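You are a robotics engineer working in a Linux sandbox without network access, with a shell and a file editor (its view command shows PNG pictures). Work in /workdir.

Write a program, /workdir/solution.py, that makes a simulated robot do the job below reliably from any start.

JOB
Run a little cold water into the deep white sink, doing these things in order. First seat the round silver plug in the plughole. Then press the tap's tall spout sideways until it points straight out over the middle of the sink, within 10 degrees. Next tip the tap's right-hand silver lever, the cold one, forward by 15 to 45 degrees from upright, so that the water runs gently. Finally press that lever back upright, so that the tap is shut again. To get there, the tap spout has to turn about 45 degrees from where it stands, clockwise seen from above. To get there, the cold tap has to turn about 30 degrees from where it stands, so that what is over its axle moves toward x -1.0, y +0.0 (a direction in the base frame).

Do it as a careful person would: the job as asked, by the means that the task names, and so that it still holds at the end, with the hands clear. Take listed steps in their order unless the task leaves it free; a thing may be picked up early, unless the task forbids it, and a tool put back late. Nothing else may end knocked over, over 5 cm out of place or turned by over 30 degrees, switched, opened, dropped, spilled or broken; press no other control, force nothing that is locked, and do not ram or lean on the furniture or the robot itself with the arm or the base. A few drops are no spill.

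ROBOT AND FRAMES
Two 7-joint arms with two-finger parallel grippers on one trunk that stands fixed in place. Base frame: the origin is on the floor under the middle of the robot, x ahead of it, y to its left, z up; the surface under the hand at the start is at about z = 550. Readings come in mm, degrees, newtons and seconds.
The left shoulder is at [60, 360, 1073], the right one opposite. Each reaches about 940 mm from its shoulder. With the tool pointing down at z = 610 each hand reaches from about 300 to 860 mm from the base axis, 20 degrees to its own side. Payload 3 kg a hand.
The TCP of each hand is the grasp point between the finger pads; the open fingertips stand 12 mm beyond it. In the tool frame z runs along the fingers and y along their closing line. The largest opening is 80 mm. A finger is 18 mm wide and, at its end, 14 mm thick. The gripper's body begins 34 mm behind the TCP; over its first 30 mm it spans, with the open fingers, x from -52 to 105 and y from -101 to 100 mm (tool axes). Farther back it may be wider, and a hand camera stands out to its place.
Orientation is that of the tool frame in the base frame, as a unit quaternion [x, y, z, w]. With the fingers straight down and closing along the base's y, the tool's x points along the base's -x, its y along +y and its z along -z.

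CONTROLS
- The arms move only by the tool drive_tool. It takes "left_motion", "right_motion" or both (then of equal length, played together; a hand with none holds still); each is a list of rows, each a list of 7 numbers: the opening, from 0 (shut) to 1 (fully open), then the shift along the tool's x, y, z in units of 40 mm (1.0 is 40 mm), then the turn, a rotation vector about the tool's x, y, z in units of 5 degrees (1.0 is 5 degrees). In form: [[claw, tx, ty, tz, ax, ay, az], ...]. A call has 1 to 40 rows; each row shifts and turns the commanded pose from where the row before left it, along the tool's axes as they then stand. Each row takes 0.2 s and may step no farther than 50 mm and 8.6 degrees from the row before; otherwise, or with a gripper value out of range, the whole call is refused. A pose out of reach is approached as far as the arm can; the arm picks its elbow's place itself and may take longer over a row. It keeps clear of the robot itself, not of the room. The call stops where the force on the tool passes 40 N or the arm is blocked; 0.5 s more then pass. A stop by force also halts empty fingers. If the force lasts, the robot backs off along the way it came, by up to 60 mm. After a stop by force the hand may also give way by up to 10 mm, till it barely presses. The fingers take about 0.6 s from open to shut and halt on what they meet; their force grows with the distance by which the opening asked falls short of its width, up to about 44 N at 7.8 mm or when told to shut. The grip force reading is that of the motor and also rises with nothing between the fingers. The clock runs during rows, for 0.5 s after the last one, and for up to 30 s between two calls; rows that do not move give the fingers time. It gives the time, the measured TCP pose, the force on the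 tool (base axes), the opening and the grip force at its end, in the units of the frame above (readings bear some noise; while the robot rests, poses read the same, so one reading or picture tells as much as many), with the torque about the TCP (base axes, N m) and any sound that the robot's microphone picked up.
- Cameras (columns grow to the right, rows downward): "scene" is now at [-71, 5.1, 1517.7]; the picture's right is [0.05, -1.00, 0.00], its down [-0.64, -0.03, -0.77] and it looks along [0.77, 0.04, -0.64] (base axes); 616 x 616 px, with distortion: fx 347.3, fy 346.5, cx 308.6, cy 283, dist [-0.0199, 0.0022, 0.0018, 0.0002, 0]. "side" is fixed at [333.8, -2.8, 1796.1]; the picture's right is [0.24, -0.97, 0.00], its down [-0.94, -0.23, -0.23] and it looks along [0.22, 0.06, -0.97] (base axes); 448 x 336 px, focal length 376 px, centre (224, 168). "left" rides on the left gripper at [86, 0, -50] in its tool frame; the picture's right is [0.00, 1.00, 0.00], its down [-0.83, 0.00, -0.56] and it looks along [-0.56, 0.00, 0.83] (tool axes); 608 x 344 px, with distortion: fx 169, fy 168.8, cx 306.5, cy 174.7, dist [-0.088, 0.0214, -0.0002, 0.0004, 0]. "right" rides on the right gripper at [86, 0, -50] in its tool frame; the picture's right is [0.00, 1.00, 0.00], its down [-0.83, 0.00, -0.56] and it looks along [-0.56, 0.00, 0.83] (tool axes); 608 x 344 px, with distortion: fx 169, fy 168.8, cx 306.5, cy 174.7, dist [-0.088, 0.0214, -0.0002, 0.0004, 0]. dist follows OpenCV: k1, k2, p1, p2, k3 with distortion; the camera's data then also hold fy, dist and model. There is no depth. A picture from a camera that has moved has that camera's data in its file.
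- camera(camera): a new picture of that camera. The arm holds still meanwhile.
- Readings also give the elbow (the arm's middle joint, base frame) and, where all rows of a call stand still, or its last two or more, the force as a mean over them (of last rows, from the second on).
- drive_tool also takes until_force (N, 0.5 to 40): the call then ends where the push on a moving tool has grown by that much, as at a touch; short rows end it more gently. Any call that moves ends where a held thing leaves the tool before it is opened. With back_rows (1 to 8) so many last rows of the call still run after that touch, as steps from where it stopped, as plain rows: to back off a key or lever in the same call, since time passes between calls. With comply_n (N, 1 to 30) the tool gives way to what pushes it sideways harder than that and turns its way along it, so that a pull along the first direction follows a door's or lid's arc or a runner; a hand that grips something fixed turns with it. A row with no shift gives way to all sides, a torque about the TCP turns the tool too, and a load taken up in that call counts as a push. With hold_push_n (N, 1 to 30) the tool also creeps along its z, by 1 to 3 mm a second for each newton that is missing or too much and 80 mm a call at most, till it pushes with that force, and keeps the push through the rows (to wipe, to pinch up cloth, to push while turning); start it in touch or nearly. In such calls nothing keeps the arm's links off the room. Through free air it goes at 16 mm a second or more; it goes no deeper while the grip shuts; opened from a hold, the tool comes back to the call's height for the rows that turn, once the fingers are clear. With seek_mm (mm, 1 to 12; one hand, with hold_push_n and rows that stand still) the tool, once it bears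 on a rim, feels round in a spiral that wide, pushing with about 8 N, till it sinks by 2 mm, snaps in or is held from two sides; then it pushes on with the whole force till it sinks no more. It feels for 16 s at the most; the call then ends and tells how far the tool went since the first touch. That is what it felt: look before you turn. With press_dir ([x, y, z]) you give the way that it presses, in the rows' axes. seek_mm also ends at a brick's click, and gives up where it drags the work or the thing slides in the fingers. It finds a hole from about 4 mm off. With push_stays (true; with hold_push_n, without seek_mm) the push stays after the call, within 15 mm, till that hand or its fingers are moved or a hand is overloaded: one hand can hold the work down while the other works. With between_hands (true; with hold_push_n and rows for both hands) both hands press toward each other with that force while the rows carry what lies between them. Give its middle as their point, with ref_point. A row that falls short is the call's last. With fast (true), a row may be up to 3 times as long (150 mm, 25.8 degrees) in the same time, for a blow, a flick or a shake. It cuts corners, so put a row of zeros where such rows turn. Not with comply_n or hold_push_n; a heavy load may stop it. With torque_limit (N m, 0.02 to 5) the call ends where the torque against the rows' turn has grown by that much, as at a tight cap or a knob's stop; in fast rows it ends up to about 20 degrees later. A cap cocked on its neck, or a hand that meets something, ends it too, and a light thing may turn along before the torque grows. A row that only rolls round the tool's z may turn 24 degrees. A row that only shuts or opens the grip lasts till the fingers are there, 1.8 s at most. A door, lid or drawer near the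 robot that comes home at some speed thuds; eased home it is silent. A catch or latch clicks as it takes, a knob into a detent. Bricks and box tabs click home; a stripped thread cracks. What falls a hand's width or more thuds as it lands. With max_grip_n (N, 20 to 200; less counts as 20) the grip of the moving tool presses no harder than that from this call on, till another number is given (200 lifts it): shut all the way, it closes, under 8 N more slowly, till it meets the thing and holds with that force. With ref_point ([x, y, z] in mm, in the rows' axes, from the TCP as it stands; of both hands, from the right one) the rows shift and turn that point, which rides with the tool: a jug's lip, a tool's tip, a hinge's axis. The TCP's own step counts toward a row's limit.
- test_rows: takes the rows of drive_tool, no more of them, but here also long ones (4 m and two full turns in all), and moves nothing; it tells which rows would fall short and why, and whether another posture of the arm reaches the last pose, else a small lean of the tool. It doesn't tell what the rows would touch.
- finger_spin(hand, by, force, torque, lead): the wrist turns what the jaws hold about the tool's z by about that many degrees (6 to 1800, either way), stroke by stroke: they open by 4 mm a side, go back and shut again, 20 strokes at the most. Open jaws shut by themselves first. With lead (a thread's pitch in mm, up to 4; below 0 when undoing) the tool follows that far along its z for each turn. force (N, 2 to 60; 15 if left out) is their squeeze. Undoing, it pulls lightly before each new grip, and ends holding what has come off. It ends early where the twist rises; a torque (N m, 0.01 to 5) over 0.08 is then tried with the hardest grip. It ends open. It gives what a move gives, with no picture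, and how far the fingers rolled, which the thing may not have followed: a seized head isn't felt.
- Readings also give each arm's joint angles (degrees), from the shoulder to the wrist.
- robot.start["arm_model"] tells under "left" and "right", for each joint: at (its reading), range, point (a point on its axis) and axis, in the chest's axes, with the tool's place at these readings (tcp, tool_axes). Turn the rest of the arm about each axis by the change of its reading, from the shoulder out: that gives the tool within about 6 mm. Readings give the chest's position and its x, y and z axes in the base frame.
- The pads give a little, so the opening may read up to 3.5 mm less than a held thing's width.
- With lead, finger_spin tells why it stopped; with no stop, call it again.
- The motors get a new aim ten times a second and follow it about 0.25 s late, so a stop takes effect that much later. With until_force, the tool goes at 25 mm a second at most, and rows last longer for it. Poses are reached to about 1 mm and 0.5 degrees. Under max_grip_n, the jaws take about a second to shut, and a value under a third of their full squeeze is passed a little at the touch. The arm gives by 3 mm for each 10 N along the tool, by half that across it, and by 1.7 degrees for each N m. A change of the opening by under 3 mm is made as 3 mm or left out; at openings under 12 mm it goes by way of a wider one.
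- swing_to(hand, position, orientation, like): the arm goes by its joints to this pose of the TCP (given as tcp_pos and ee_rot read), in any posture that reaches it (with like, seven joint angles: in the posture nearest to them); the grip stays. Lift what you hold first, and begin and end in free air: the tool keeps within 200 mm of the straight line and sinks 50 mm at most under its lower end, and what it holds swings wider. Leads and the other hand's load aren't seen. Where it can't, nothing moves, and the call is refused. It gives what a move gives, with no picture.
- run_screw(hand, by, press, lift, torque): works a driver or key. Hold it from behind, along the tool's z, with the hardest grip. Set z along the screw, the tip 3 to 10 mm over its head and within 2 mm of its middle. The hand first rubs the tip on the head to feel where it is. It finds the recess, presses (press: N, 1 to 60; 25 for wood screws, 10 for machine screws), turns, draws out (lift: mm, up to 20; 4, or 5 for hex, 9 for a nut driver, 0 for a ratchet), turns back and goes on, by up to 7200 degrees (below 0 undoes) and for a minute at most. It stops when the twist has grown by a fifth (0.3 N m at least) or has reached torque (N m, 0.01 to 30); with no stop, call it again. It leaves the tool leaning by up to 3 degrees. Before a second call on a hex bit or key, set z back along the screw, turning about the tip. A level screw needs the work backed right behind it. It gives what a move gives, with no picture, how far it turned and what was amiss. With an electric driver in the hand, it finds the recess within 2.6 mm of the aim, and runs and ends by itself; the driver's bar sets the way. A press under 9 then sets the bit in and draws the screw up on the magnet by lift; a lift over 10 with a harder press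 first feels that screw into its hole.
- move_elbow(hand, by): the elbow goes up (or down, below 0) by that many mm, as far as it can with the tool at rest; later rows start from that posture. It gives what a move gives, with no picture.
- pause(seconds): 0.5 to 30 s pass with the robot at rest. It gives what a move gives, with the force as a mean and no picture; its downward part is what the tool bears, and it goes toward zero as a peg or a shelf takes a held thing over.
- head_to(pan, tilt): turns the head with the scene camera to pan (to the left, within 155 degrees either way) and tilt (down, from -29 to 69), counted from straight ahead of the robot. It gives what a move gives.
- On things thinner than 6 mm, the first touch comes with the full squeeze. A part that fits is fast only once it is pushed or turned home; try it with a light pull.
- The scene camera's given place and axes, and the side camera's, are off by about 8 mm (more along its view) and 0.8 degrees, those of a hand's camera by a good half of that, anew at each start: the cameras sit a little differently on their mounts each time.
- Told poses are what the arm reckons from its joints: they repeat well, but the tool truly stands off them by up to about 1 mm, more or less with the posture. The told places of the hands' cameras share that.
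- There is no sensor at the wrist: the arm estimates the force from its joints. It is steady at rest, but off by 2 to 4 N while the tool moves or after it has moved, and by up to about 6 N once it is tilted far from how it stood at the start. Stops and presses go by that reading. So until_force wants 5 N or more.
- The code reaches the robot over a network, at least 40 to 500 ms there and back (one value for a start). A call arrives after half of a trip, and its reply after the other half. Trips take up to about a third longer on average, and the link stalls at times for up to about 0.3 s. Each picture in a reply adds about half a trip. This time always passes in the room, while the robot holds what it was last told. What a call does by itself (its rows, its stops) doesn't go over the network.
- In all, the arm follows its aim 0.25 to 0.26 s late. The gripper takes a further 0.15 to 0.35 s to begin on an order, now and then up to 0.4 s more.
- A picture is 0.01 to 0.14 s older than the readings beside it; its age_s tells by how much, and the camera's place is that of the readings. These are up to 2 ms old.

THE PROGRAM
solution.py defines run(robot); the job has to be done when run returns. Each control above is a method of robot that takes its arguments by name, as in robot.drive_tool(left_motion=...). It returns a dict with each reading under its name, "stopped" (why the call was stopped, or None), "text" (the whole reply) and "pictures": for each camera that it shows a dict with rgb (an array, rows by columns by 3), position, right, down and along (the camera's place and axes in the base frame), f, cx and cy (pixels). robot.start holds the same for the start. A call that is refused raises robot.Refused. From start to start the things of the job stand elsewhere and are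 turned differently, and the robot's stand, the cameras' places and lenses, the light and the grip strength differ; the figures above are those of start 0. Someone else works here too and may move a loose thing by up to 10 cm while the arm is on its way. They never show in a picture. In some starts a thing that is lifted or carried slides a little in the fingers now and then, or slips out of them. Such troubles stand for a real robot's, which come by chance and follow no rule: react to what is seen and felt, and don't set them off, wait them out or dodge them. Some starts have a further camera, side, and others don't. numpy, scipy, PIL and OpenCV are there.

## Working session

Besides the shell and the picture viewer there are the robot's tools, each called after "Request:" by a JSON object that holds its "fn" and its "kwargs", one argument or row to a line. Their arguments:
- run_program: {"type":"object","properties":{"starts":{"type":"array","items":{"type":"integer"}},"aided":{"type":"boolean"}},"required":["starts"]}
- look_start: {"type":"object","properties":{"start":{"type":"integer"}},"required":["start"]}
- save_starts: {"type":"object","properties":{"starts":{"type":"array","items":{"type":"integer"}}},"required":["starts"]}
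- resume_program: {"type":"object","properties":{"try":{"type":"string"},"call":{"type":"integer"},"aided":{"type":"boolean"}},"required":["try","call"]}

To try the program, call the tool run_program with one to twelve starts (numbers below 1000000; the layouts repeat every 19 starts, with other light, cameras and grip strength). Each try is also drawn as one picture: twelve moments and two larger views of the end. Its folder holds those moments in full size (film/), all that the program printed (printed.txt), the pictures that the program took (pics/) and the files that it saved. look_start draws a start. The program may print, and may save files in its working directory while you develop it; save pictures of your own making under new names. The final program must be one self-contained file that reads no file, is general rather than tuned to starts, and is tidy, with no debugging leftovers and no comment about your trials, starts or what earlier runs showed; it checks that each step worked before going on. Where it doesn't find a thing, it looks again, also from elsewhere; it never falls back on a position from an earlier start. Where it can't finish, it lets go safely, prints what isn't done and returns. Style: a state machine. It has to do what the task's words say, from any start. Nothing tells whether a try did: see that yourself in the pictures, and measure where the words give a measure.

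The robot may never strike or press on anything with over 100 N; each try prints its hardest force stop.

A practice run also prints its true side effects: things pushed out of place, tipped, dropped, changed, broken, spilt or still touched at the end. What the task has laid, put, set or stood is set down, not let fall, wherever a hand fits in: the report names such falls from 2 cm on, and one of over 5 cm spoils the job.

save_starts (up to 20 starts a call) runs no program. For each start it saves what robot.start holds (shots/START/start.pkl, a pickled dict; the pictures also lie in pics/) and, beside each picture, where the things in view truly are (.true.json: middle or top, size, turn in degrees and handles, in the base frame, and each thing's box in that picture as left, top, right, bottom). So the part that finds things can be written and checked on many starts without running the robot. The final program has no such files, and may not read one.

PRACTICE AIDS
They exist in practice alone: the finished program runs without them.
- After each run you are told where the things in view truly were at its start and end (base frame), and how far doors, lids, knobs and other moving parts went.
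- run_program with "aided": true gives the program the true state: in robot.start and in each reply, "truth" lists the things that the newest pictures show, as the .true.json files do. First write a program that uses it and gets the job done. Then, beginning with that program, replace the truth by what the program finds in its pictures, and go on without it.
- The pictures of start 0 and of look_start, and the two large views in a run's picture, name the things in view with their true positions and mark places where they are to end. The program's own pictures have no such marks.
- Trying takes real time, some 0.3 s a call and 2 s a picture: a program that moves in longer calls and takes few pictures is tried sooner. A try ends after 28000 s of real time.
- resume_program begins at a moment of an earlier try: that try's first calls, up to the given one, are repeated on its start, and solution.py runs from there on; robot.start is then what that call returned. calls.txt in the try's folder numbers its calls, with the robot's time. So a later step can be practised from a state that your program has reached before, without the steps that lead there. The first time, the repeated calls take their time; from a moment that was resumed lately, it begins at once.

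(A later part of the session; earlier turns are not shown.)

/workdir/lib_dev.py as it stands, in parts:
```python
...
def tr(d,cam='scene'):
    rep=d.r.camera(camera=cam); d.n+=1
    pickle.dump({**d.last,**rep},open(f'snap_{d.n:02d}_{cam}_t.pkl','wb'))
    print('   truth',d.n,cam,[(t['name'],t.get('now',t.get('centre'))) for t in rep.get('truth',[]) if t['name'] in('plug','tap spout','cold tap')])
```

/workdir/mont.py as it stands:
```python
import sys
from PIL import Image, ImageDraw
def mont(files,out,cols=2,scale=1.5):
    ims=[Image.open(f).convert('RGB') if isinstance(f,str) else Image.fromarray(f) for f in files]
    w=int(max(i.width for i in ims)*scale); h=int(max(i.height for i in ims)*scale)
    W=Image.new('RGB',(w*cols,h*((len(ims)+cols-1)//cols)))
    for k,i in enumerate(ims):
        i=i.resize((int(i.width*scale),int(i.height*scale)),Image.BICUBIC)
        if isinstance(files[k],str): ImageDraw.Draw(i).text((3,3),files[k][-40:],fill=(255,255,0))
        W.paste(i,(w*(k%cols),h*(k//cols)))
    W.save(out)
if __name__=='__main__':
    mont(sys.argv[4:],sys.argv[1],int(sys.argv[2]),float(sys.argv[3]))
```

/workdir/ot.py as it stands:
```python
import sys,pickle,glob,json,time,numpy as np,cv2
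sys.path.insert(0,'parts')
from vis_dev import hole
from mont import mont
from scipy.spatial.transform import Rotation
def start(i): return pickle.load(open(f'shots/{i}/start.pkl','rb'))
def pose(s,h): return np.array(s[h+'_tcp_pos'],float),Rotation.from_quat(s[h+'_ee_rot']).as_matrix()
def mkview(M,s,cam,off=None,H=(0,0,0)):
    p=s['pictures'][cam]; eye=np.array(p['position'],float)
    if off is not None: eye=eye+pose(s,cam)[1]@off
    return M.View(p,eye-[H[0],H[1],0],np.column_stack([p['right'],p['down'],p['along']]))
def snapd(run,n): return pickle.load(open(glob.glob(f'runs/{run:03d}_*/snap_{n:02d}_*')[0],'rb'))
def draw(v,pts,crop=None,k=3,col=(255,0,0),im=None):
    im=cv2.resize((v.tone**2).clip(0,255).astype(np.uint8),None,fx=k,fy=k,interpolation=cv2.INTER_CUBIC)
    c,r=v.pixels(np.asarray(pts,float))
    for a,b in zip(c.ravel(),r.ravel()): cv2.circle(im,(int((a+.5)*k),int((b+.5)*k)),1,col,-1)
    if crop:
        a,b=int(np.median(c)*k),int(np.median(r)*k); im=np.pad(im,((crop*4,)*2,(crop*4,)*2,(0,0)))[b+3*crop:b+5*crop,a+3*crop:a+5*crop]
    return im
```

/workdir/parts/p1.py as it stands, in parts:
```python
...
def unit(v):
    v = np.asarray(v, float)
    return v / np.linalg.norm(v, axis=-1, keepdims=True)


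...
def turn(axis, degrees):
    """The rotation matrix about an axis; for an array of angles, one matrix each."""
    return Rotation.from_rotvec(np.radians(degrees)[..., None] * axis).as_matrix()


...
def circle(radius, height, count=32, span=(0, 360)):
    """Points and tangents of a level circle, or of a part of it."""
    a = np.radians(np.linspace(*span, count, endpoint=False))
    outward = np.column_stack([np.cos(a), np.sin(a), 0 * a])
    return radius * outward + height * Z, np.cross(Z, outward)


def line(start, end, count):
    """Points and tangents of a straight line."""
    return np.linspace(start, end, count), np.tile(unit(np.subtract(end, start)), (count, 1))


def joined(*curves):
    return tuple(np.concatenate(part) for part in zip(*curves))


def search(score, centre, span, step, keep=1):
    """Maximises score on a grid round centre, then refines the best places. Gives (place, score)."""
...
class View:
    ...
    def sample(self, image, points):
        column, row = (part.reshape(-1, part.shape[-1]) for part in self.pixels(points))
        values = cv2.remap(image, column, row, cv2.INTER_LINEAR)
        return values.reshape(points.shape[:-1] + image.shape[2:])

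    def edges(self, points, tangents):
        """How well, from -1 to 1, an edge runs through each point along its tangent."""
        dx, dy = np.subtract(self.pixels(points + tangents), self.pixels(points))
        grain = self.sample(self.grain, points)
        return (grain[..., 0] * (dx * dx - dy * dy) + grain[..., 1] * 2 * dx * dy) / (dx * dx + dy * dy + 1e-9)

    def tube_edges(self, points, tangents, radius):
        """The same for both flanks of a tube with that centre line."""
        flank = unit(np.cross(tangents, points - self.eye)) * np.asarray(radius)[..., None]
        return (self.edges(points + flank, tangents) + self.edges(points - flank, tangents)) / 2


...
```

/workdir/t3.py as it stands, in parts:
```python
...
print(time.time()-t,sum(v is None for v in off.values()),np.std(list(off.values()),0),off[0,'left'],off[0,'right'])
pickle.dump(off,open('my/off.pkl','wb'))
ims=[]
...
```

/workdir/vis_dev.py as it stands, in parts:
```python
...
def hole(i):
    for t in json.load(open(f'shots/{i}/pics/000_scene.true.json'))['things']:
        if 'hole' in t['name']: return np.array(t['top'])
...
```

View /workdir/my/a.png

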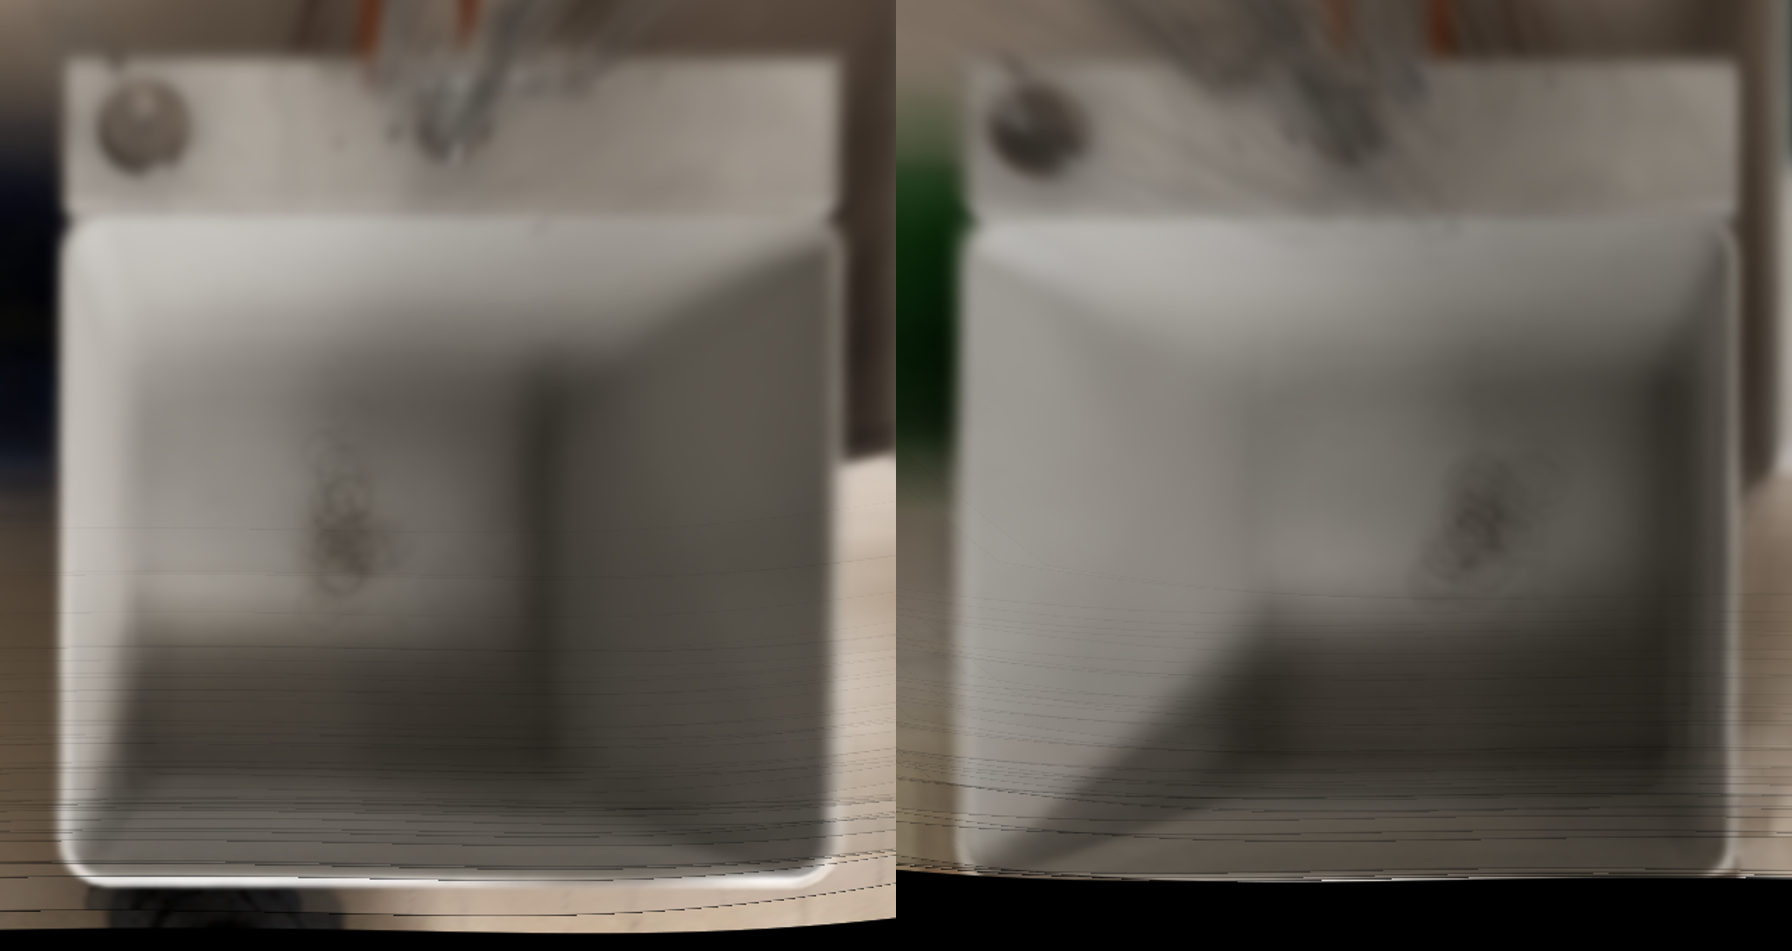

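View /workdir/my/b.png

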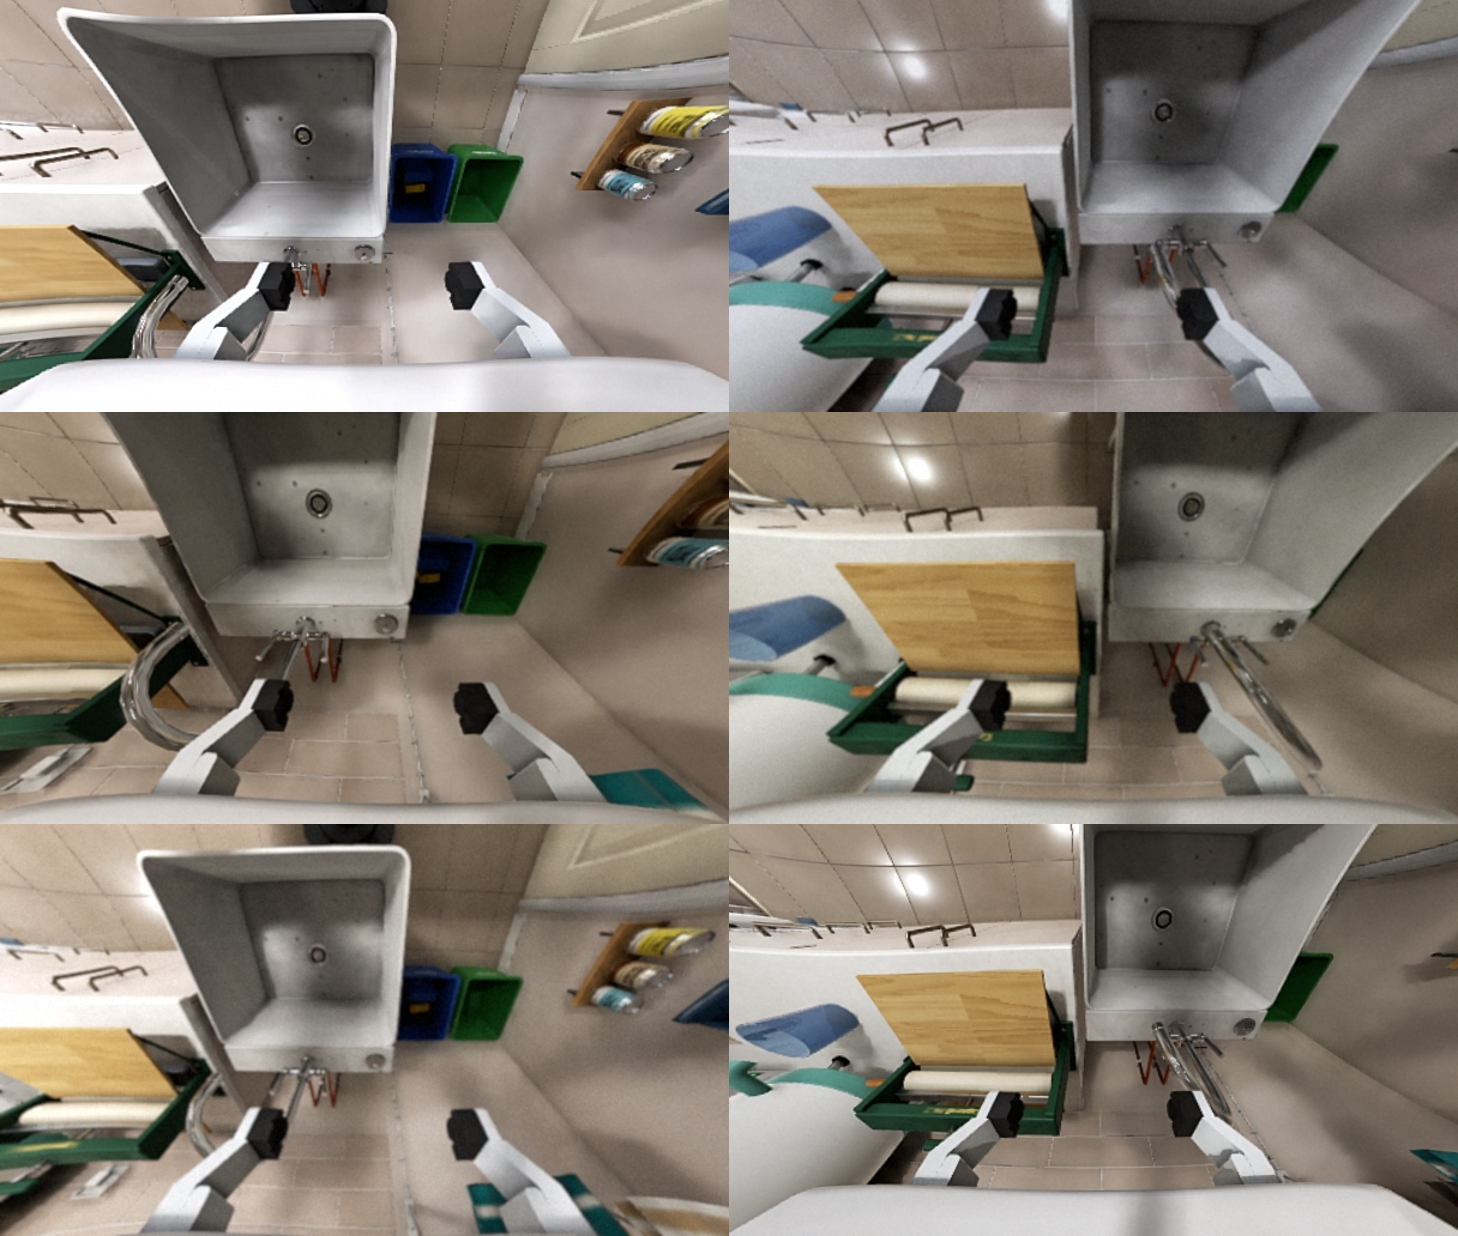

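```bash
cd /workdir && cat > t4.py <<'EOF'
from ot import *
import p1 as M
from p1 import X,Y,Z,line,circle
off=pickle.load(open('my/off.pkl','rb'))
V={c:[mkview(M,start(i),c,off.get((i,c)),hole(i)) for i in range(39)] for c in('left','right','scene')}
def prof(name,f,vals):
    for c in V:
        r=[np.mean([v.edges(*[a[None] for a in f(t)]).mean() for v in V[c]]) for t in vals]
        print(name,c,' '.join(f'{t}:{int(100*x)}' for t,x in zip(vals,r)))
prof('left',lambda t:line([-230,t,860],[170,t,860],20),range(262,292,2))
prof('right',lambda t:line([-230,-t,860],[170,-t,860],20),range(262,292,2))
prof('front',lambda t:line([-t,-230,860],[-t,230,860],20),range(256,290,2))
prof('seam',lambda t:line([t,-230,860],[t,230,860],20),range(194,226,2))
prof('back',lambda t:line([t,-260,860],[t,260,860],20),range(310,332,2))
prof('ledgeL',lambda t:line([220,t,860],[310,t,860],20),range(266,288,2))
prof('ledgeR',lambda t:line([220,-t,860],[310,-t,860],20),range(266,288,2))
# plug profile
S=[(1,[734,220,860]),(2,[734,220,860]),(11,[465,-2,551])]
vs=[mkview(M,snapd(4,n),'left',off[0,'left']) for n,_ in S]
ims=[]
for v,(n,c) in zip(vs,S):
    A=np.array([[v.edges(*[a[None] for a in (circle(r,h)[0]+c,circle(r,h)[1])]).mean() for r in np.arange(2,48,.5)] for h in np.arange(32,-4,-.5)])
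    ims.append(cv2.resize(cv2.applyColorMap((A.clip(0,.8)*318).astype(np.uint8),cv2.COLORMAP_TURBO)[...,::-1],None,fx=6,fy=6,interpolation=0))
    print(n,[(2+j/2,32-i/2,round(float(A[i,j]),2)) for i,j in zip(*np.where((A==cv2.dilate(A,np.ones((5,5))))&(A>.3)))])
for v,(n,c) in zip(vs,S): ims.append(draw(v,np.vstack([circle(34,3)[0],circle(10,24,12)[0]])+c,crop=220,k=5 if n==2 else 7))
mont(ims,'my/a.png',3,1)
EOF
python t4.py
```

```text
left left 262:8 264:11 266:17 268:24 270:32 272:42 274:54 276:64 278:68 280:65 282:54 284:40 286:25 288:13 290:5
left right 262:14 264:19 266:26 268:34 270:42 272:46 274:49 276:51 278:50 280:47 282:41 284:34 286:26 288:19 290:13
left scene 262:15 264:19 266:23 268:29 270:34 272:36 274:36 276:39 278:41 280:42 282:41 284:36 286:29 288:24 290:20
right left 262:15 264:23 266:31 268:38 270:45 272:50 274:51 276:50 278:48 280:44 282:39 284:35 286:29 288:21 290:15
right right 262:16 264:15 266:18 268:27 270:38 272:46 274:47 276:44 278:44 280:45 282:46 284:43 286:34 288:24 290:15
right scene 262:26 264:31 266:36 268:39 270:42 272:42 274:40 276:39 278:39 280:37 282:35 284:31 286:28 288:26 290:25
front left 256:0 258:1 260:1 262:2 264:3 266:4 268:2 270:2 272:3 274:3 276:2 278:0 280:0 282:0 284:0 286:0 288:0
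front right 256:0 258:0 260:0 262:1 264:2 266:1 268:0 270:0 272:0 274:0 276:0 278:0 280:0 282:0 284:0 286:0 288:0
front scene 256:23 258:29 260:39 262:44 264:46 266:42 268:34 270:30 272:26 274:22 276:19 278:17 280:17 282:16 284:15 286:14 288:12
seam left 194:4 196:7 198:12 200:19 202:29 204:36 206:39 208:37 210:33 212:27 214:20 216:17 218:18 220:17 222:13 224:8
seam right 194:5 196:11 198:19 200:28 202:37 204:41 206:40 208:37 210:31 212:27 214:24 216:21 218:17 220:13 222:9 224:6
seam scene 194:10 196:10 198:10 200:11 202:13 204:15 206:18 208:21 210:25 212:26 214:26 216:25 218:24 220:21 222:19 224:17
back left 310:29 312:37 314:42 316:46 318:48 320:46 322:43 324:38 326:32 328:24 330:15
back right 310:23 312:28 314:33 316:35 318:34 320:30 322:25 324:19 326:12 328:7 330:2
back scene 310:10 312:10 314:10 316:11 318:12 320:14 322:16 324:17 326:18 328:18 330:17
ledgeL left 266:27 268:46 270:60 272:69 274:73 276:70 278:62 280:47 282:28 284:11 286:-4
ledgeL right 266:37 268:39 270:40 272:38 274:33 276:26 278:18 280:10 282:3 284:-1 286:-6
ledgeL scene 266:10 268:14 270:16 272:15 274:13 276:12 278:11 280:11 282:11 284:10 286:8
ledgeR left 266:22 268:33 270:44 272:55 274:63 276:69 278:72 280:72 282:69 284:63 286:53
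ledgeR right 266:-5 268:-3 270:2 272:11 274:28 276:46 278:60 280:69 282:72 284:69 286:61
ledgeR scene 266:21 268:26 270:31 272:34 274:36 276:37 278:37 280:35 282:32 284:29 286:27
1 [(np.float64(9.0), np.float64(24.0), 0.52), (np.float64(10.0), np.float64(22.0), 0.43), (np.float64(13.5), np.float64(18.5), 0.31), (np.float64(7.5), np.float64(15.5), 0.34), (np.float64(37.5), np.float64(9.5), 0.37), (np.float64(28.0), np.float64(8.5), 0.33), (np.float64(27.5), np.float64(4.5), 0.34), (np.float64(40.0), np.float64(3.0), 0.32), (np.float64(35.5), np.float64(1.5), 0.53), (np.float64(34.5), np.float64(-2.0), 0.42), (np.float64(38.5), np.float64(-2.0), 0.42)]
2 [(np.float64(9.0), np.float64(24.5), 0.39), (np.float64(3.5), np.float64(22.5), 0.6), (np.float64(2.0), np.float64(18.5), 0.43), (np.float64(10.0), np.float64(18.5), 0.39), (np.float64(3.5), np.float64(18.0), 0.36), (np.float64(7.0), np.float64(16.0), 0.56), (np.float64(6.0), np.float64(7.5), 0.65), (np.float64(34.5), np.float64(0.0), 0.31)]
11 [(np.float64(10.0), np.float64(25.0), 0.37), (np.float64(7.5), np.float64(24.0), 0.41), (np.float64(9.5), np.float64(21.0), 0.45), (np.float64(4.0), np.float64(19.0), 0.41), (np.float64(43.5), np.float64(15.5), 0.31), (np.float64(8.0), np.float64(15.0), 0.34), (np.float64(23.0), np.float64(13.5), 0.32), (np.float64(9.5), np.float64(11.5), 0.32), (np.float64(39.0), np.float64(11.5), 0.32), (np.float64(25.5), np.float64(11.0), 0.37), (np.float64(30.5), np.float64(11.0), 0.43), (np.float64(33.5), np.float64(9.0), 0.37), (np.float64(23.5), np.float64(8.5), 0.31), (np.float64(28.0), np.float64(7.0), 0.46), (np.float64(6.5), np.float64(6.5), 0.33), (np.float64(36.0), np.float64(6.0), 0.58), (np.float64(6.0), np.float64(5.0), 0.33), (np.float64(27.5), np.float64(4.5), 0.53), (np.float64(39.5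), np.float64(3.5), 0.56), (np.float64(2.0), np.float64(2.5), 0.38), (np.float64(34.0), np.float64(1.5), 0.7), (np.float64(37.0), np.float64(0.0), 0.65), (np.float64(33.5), np.float64(-1.5), 0.58), (np.float64(44.5), np.float64(-2.0), 0.47), (np.float64(35.5), np.float64(-3.5), 0.62)]
```

View /workdir/my/a.png

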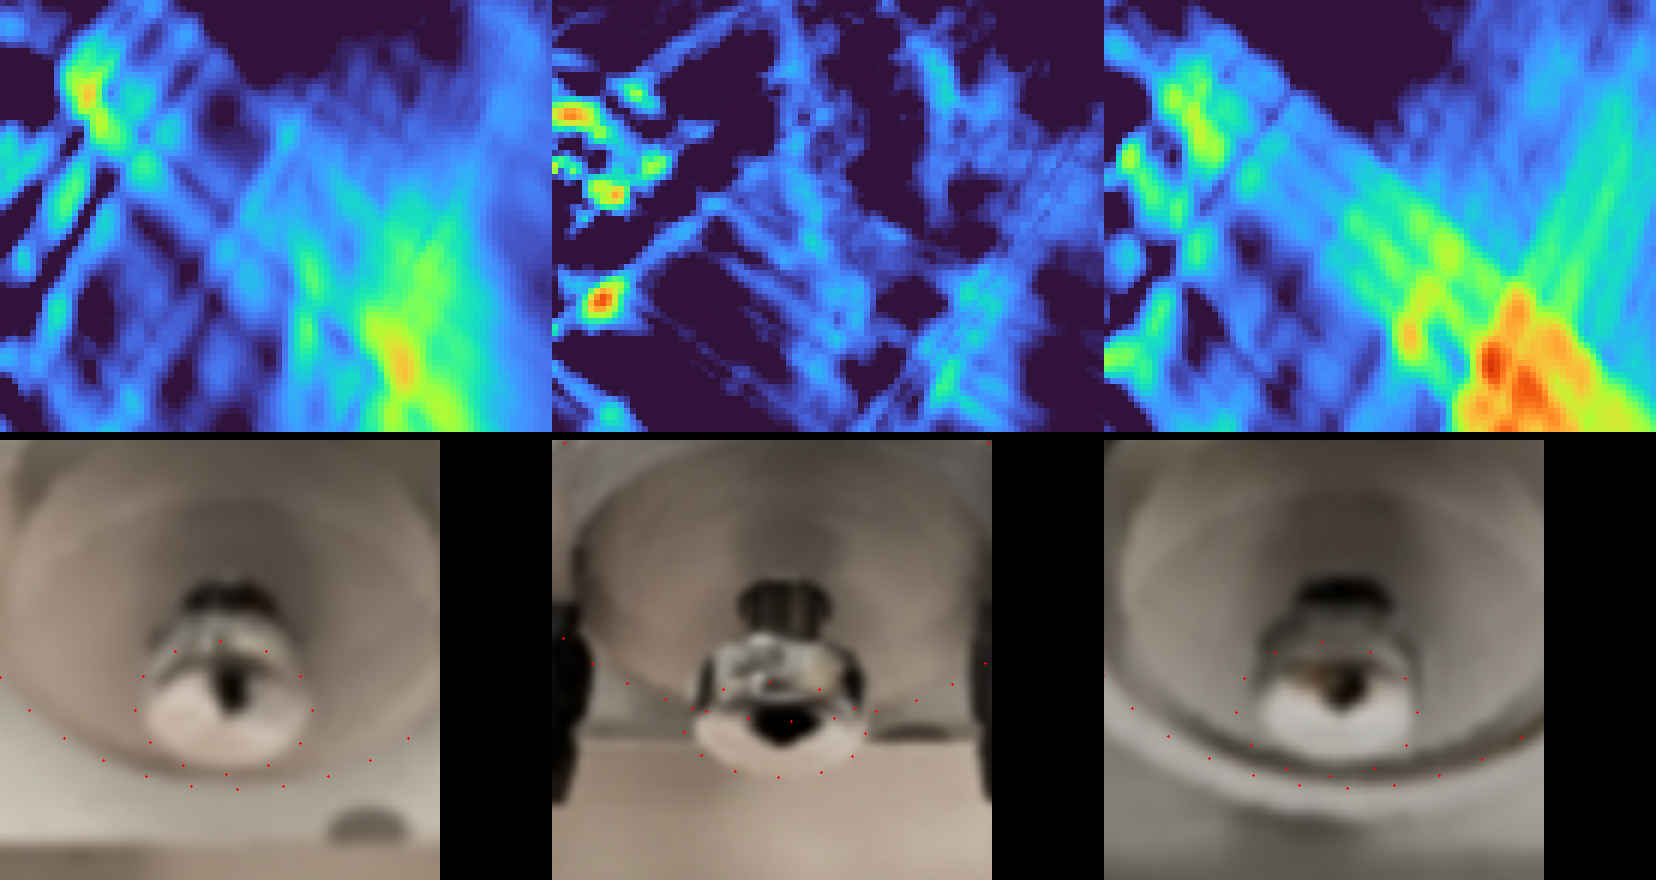

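```bash
cd /workdir && cat > parts/p2.py <<'EOF'


# ---------------------------------------------------------------- the things of the job

FLOOR_Z, RIM_Z = 550.0, 860.0
SINK_MIDDLE = np.array([-30.0, 0.0, 0.0])
SINK_OUTLINE = joined(
    *(line([-230, y, RIM_Z], [170, y, RIM_Z], 14) for y in (-280, -271, 271, 279)),
    *(line([220, y, RIM_Z], [310, y, RIM_Z], 6) for y in (-277, 275)),
    *(line([x, -240, RIM_Z], [x, 240, RIM_Z], 16) for x in (-265, 207, 318)))
DRAIN_EDGES = joined(circle(20.5, FLOOR_Z + 1, 24), circle(30.5, FLOOR_Z + 1, 24))
DRAIN_RING, DRAIN_SURROUND = circle(25.5, FLOOR_Z + 1, 16)[0], circle(54, FLOOR_Z, 16)[0]

PLUG_RADIUS, KNOB_WIDTH, KNOB_HEIGHT = 34.5, 20.0, 23.0
PLUG_OUTLINE = joined(circle(PLUG_RADIUS, 1.5, 40), circle(9.5, 24, 12))

TAP_PLACE = np.array([272.0, 0.0, 0.0])
ARCH_RADIUS, ARCH_Z, NOZZLE_Z, SPOUT_RADIUS = 95.0, 1115.0, 1062.0, 12.5
AXLE_Z, LEVER_RADIUS = 910.0, 5.5


def level(places):
    """Shifts in space for the first two numbers of each place, ready to be added to a curve."""
    return places[:, None, :2] @ np.eye(2, 3)


def ring_darkness(view, shifts):
    """How much darker than the sink's floor the drain's black ring looks, from 0 to 1."""
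    ring, floor = (view.sample(view.light, curve + shifts) for curve in (DRAIN_RING, DRAIN_SURROUND))
    return np.clip((floor - ring) / (floor + 1), -0.5, 0.6).mean(1) * (ring > 0).all(1) / 0.6


def drain_score(view, shifts):
    return (ring_darkness(view, shifts) + view.edges(DRAIN_EDGES[0] + shifts, DRAIN_EDGES[1]).mean(1)) / 2


def find_drain(view, near, span, step):
    """The plughole's (x, y), or None."""
    place, score = search(lambda places: drain_score(view, level(places)), near, span, step, keep=5)
    return place if score > DRAIN_SEEN else None


def fit_sink(views, near, span, step):
    """The sink's (x, y, yaw) that suits the pictures best, or None."""
    def score(places):
        spin, shifts = turn(Z, -places[:, 2]), level(places)
        points, tangents = SINK_OUTLINE[0] @ spin + shifts, SINK_OUTLINE[1] @ spin
        return np.mean([0.7 * v.edges(points, tangents).mean(1) + 0.3 * drain_score(v, shifts) for v in views], 0)

    place, value = search(score, near, span, step, keep=2)
    LOG.append(('sink',value))
    return place if value > SINK_SEEN else None


def find_plug(view, near, span, step=2.0):
    """The middle of the foot of an upright plug, at the height of near, and the score of the fit."""
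    def score(places):
        feet = level(places) + near[2] * Z
        at_tap = (near[2] > RIM_Z - 10) & (np.linalg.norm(places - TAP_PLACE[:2], axis=1) < 55)
        return np.where(at_tap, -1, view.edges(PLUG_OUTLINE[0] + feet, PLUG_OUTLINE[1]).mean(1))

    place, value = search(score, near[:2], span, step, keep=5)
    return np.append(place, near[2]), value


def spout_heading(angle):
    """Where the spout points; its angle counts anticlockwise from straight out to the front."""
    return turn(Z, angle) @ -X


def spout_line():
    """Points and tangents of the spout's centre line at angle 0, counted from the tap's axis."""
    a = np.radians(np.linspace(0, 180, 25))[:, None]
    arch = ARCH_Z * Z + ARCH_RADIUS * ((np.cos(a) - 1) * X + np.sin(a) * Z), np.cos(a) * Z - np.sin(a) * X
    nozzle = -2 * ARCH_RADIUS * X
    return joined(line(960 * Z, (ARCH_Z - 12) * Z, 12), arch, line(nozzle + (ARCH_Z - 12) * Z, nozzle + (NOZZLE_Z + 10) * Z, 4))


SPOUT = spout_line()
COLD_LEVER = line([0, -68.5, 24], [0, -75.5, 80], 14)


def fit_spout(views, near, span, step):
    """The tap axis's (x, y) and the spout's angle, and the score of the fit."""
    def score(places):
        spin = turn(Z, -places[:, 2])
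        points, tangents = SPOUT[0] @ spin + level(places), SPOUT[1] @ spin
        return np.mean([view.tube_edges(points, tangents, SPOUT_RADIUS).mean(1) for view in views], 0)

    return search(score, near, span, step, keep=3)


def fit_lever(view, tap):
    """The cold lever's forward lean, and the score of the fit."""
    def score(places):
        lean = turn(Y, places[:, 0])
        points, tangents = COLD_LEVER[0] @ lean + tap + AXLE_Z * Z + level(places[:, 1:]), COLD_LEVER[1] @ lean
        return view.tube_edges(points, tangents, LEVER_RADIUS).mean(1)

    place, value = search(score, [40, 0, 0], [48, 5, 0], [1.5, 1.25, 1], keep=3)
    LOG.append(('lever',place))
    return float(place[0]), value

LOG=[]; DRAIN_SEEN=0.0; SINK_SEEN=0.0
EOF
cat > mk.sh <<'EOF'
cat parts/p1.py parts/p2.py $(ls parts/p[3-9].py 2>/dev/null) > sol.py
EOF
sh mk.sh; cat > t5.py <<'EOF'
from ot import *
import sol as M
np.set_printoptions(precision=1,suppress=True)
off=pickle.load(open('my/off.pkl','rb'))
for i in range(39):
    s=start(i); H=hole(i); t=time.time()
    sc=mkview(M,s,'scene'); hv=[mkview(M,s,c,off[i,c]) for c in('left','right')]
    d=M.find_drain(sc,[550,0],[350,400],5); ds=M.drain_score(sc,M.level(d[None]))[0]
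    c=M.fit_sink([sc],[*d,0],[8,8,40],[8,8,1]); f=M.fit_sink(hv,c,[32,32,3],[4,4,1]); t=time.time()-t
    G=[f[0],f[1],0]
    hv=[mkview(M,s,c,off[i,c],G) for c in('left','right')]
    p,ps=M.find_plug(hv[0],np.array([265,0,860]),[50,260],3)
    sp,ss=M.fit_spout(hv,[272,0,0],[0,0,100],[1,1,2])
    print(i,d-H[:2],round(ds,2),c-[*H[:2],0],f-[*H[:2],0],[round(x[1],2) for x in M.LOG[-2:]],'plug',p,round(ps,2),'spout',sp[2],round(ss,2),round(t,1))
EOF
python t5.py
```

```text
0 [5.9 4.1] 0.94 [ 4.4  2.1 -1.1] [-1.8 -3.7 -0.1] [0.72, 0.47] plug [269.9 218.4 860. ] 0.57 spout 43.875 0.21 0.3
1 [24.4 14.7] 0.93 [26.4 15.2 -0.3] [ 0.6 -3.8 -0.4] [0.55, 0.58] plug [268.  220.1 860. ] 0.5 spout 44.25 0.22 0.3
2 [ 6.2 11.6] 0.9 [ 4.2 12.1  0.3] [-2.2  1.1 -0.6] [0.68, 0.5] plug [271.8 216.2 860. ] 0.62 spout 45.875 0.3 0.3
3 [3.4 0. ] 0.65 [ 0.9  1.5 -0.1] [-0.3 -4.2  0.2] [0.56, 0.41] plug [268.9 223.5 860. ] 0.55 spout 38.125 0.29 0.3
4 [-1.6  1.2] 0.83 [-2.1  2.2 -0.1] [-1.1 -4.8  0.2] [0.69, 0.48] plug [268.9 222.  860. ] 0.61 spout 47.125 0.36 0.3
5 [ 5.3 13.1] 0.94 [ 1.8 12.6  0.2] [ 1.1 -4.9 -0.3] [0.67, 0.49] plug [269.5 220.7 860. ] 0.56 spout 45.25 0.31 0.3
6 [12.2  0.3] 0.82 [ 9.2  1.3 -0.4] [-5.3 -1.4  0.2] [0.66, 0.45] plug [270.4 218.2 860. ] 0.62 spout 46.125 0.34 0.3
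7 [16.2 14.1] 0.85 [16.8 13.6 -1. ] [-7.   8.8 -1.1] [0.53, 0.41] plug [270.2 211.9 860. ] 0.53 spout 45.75 0.23 0.3
8 [ 5.6 31.6] 0.94 [ 5.1 29.6  0.3] [1.6 0.1 0. ] [0.67, 0.55] plug [267.8 215.8 860. ] 0.52 spout 44.875 0.24 0.3
9 [8.1 0.6] 0.85 [ 7.6  1.1 -0.2] [-0.9 -0.9 -0.4] [0.7, 0.49] plug [266.9 214.5 860. ] 0.58 spout 47.625 0.25 0.3
10 [10.9  2.2] 0.82 [12.4  2.2  0.3] [ 4.7  0.9 -0.2] [0.56, 0.43] plug [269.1 217.1 860. ] 0.66 spout 51.625 0.32 0.3
11 [ 0.6 -3.1] 0.87 [ 0.1 -2.1 -0.6] [-1.4 -3.6 -0.4] [0.59, 0.51] plug [273.8 219.6 860. ] 0.56 spout 46.25 0.28 0.3
12 [-13.1 -13.1] 0.89 [-14.1 -10.1   0.7] [-3.1  3.1  0.1] [0.68, 0.47] plug [267.6 219.2 860. ] 0.57 spout 39.5 0.3 0.3
13 [35.  -0.3] 0.9 [37.   1.2 -0.4] [-2.5 -3.8 -0.1] [0.49, 0.46] plug [270.6 219.6 860. ] 0.6 spout 44.25 0.37 0.3
14 [ 8.1 12.5] 0.83 [ 9.1 10.5 -0.3] [ 0.1 -3.2  0.4] [0.59, 0.54] plug [269.3 218.2 860. ] 0.6 spout 41.875 0.4 0.3
15 [ 8.1 -5.9] 0.91 [ 5.6 -4.9  0.4] [-1.9 -1.4 -0.3] [0.64, 0.44] plug [271.8 220.1 860. ] 0.56 spout 45.375 0.39 0.3
16 [-14.1   7.5] 0.89 [-13.6   9.    0.4] [ 0.4 -1.5 -0.3] [0.7, 0.48] plug [271.  220.7 860. ] 0.55 spout 51.75 0.34 0.3
17 [ 1.6 16.6] 0.8 [ 1.1 16.1 -0.4] [-1.7  0.1 -0.2] [0.66, 0.53] plug [275.5 217.1 860. ] 0.57 spout 44.0 0.28 0.3
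18 [ 5.9 -3.8] 0.93 [ 3.9 -3.2  0.2] [-0.6 -3.  -0.1] [0.69, 0.5] plug [268.4 221.6 860. ] 0.5 spout 40.875 0.41 0.3
19 [ 7.5 10. ] 0.94 [ 4.   8.5 -0.2] [-2.2 -0.5 -0.4] [0.71, 0.47] plug [275.9 218.1 860. ] 0.52 spout 44.625 0.3 0.3
20 [-5.  10.9] 0.71 [-5.  10.9 -0.4] [-7.5 -3.1 -0.5] [0.64, 0.47] plug [279.8 222.4 860. ] 0.53 spout 39.0 0.27 0.3
21 [-18.1 -13.1] 0.94 [-17.6 -11.1   0.4] [-4.9 -4.1  0.3] [0.7, 0.53] plug [266.9 220.1 860. ] 0.55 spout 53.375 0.23 0.3
22 [-0.6  0.6] 0.87 [-1.1  0.6 -0.2] [-1.1 -0.1 -0.1] [0.72, 0.5] plug [271.6 216.9 860. ] 0.54 spout 45.25 0.35 0.3
23 [11.6  3.4] 0.9 [11.6  3.4  0.4] [-0.4 -1.1 -0.3] [0.63, 0.5] plug [271.2 218.6 860. ] 0.59 spout 45.25 0.33 0.3
24 [-25.9   7.5] 0.86 [-25.9   8.5   0.5] [-1.7  1.2 -0.4] [0.67, 0.55] plug [265.4 215.1 860. ] 0.63 spout 40.0 0.33 0.3
25 [  2.8 -14.1] 0.93 [  0.3 -13.6   0. ] [-8.4 -3.8 -0.1] [0.65, 0.46] plug [269.3 219.8 860. ] 0.51 spout 53.625 0.29 0.3
26 [-10.6   1.6] 0.83 [-11.1   2.1  -0.8] [ 2.6 -1.4 -0.2] [0.68, 0.45] plug [268.6 213.9 860. ] 0.57 spout 44.625 0.33 0.3
27 [17.8 12.5] 0.7 [17.8 12.5 -1.9] [-4.7  0.2 -0.5] [0.49, 0.45] plug [272.5 215.2 860. ] 0.66 spout 49.625 0.33 0.3
28 [-18.1  -0.9] 0.94 [-17.6  -0.9   0. ] [-5.4 -2.9 -0.1] [0.73, 0.45] plug [268.6 219.8 860. ] 0.59 spout 37.375 0.3 0.3
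29 [ 7.8 -8.1] 0.85 [ 5.8 -8.6 -0.2] [ 0.1 -4.6  0.2] [0.65, 0.48] plug [270.2 221.4 860. ] 0.56 spout 41.875 0.28 0.3
30 [  9.7 -15.6] 0.94 [ 10.7 -16.1   0.8] [-4.6 -2.1  0.2] [0.53, 0.52] plug [272.5 215.1 860. ] 0.3 spout 44.0 0.37 0.3
31 [24.1 33.8] 0.93 [21.1 31.2  0.1] [-0.4  2.2 -0.6] [0.66, 0.46] plug [270.8 216.8 860. ] 0.57 spout 45.625 0.35 0.3
32 [28.1 -0.9] 0.9 [29.6 -1.9  0.1] [-5.9 -0.9  0. ] [0.54, 0.48] plug [272.1 218.2 860. ] 0.56 spout 41.875 0.33 0.3
33 [6.2 7.5] 0.86 [ 3.8  7.  -0.8] [-1.   3.5  0.1] [0.64, 0.39] plug [269.3 220.7 860. ] 0.59 spout 46.75 0.32 0.3
34 [ 3.4 -8.4] 0.94 [ 1.4 -8.4 -0.4] [-6.1 -0.2 -0.7] [0.65, 0.46] plug [274.6 218.1 860. ] 0.48 spout 39.25 0.31 0.3
35 [-16.6 -13.1] 0.8 [-17.1 -11.6   0.6] [-1.6 -1.6  0.1] [0.61, 0.45] plug [270.1 221.1 860. ] 0.59 spout 46.5 0.4 0.3
36 [ 21.6 -15.9] 0.88 [ 22.1 -15.4   0. ] [ 4.1  0.6 -0.3] [0.61, 0.51] plug [265.8 216.8 860. ] 0.57 spout 44.625 0.22 0.3
37 [-15.  -13.8] 0.94 [-15.  -11.8  -0.7] [-4.8 -3.   0.8] [0.69, 0.43] plug [266.7 223.5 860. ] 0.56 spout 44.625 0.21 0.3
38 [-15.9   0.6] 0.84 [-15.4   2.1  -0.9] [ 3.6 -0.1 -0.4] [0.69, 0.43] plug [264.6 213.  860. ] 0.57 spout 60.0 0.24 0.3
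```

```bash
cd /workdir && cat > t6.py <<'EOF'
from ot import *
import sol as M
from sol import X,Y,Z,turn,unit
np.set_printoptions(precision=1,suppress=True)
off=pickle.load(open('my/off.pkl','rb'))[0,'right']; H=hole(0); ims=[]
def flanks(v,P,T,r):
    f=unit(np.cross(T,P-v.eye))*r; return np.vstack([P+f,P-f])
for n in(1,3,5,7,8):
    s=snapd(5,n); v=mkview(M,s,'right',off,H); tr={t['name']:t.get('now') for t in s['truth']}
    p,sc=M.fit_spout([v],[272,0,20],[12,12,50],[3,3,2]); print(n,tr['tap spout'],p,round(sc,2))
    R=turn(Z,-p[2])
    if n in(1,8): ims.append(draw(v,flanks(v,M.SPOUT[0]@R+[*p[:2],0],M.SPOUT[1]@R,12.5),k=1.5))
for n in(10,12,13,14,15,16,17,18,21,22,23,24):
    s=snapd(5,n); v=mkview(M,s,'right',off,H); tr={t['name']:t.get('now') for t in s['truth']}
    a,sc=M.fit_lever(v,M.TAP_PLACE); print(n,tr.get('cold tap'),M.LOG[-1][1],round(sc,2))
    R=turn(Y,a)
    if n in(10,12,18,24): ims.append(draw(v,flanks(v,M.COLD_LEVER[0]@R+M.TAP_PLACE+[M.LOG[-1][1][1],0,910],M.COLD_LEVER[1]@R,5.5),k=1.5))
mont(ims,'my/a.png',2,1)
EOF
python t6.py
```

```text
1 45.0 [284.   13.3  51.2] 0.5
3 45.0 [281.4  10.9  42.9] 0.52
5 22.5 [265.8  -0.9  24.8] 0.46
7 1.0 [269.2   2.1   3.6] 0.5
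8 1.0 [287.2   1.3   0.2] 0.46
10 -0.0 [1.  3.4 0. ] 0.68
12 -0.0 [2.5 3.4 0. ] 0.61
13 0.2 [1.7 2.4 0. ] 0.52
14 12.9 [14.2  2.2  0. ] 0.56
15 18.7 [20.2  2.3  0. ] 0.54
16 24.0 [28.4  4.5  0. ] 0.59
17 30.5 [34.6  4.5  0. ] 0.52
18 30.6 [26.6 -2.1  0. ] 0.47
21 30.6 [30.2 -0.1  0. ] 0.52
22 11.7 [11.6  1.1  0. ] 0.53
23 -0.0 [10.9  5.6  0. ] 0.47
24 -0.0 [1.9 3.  0. ] 0.61
```

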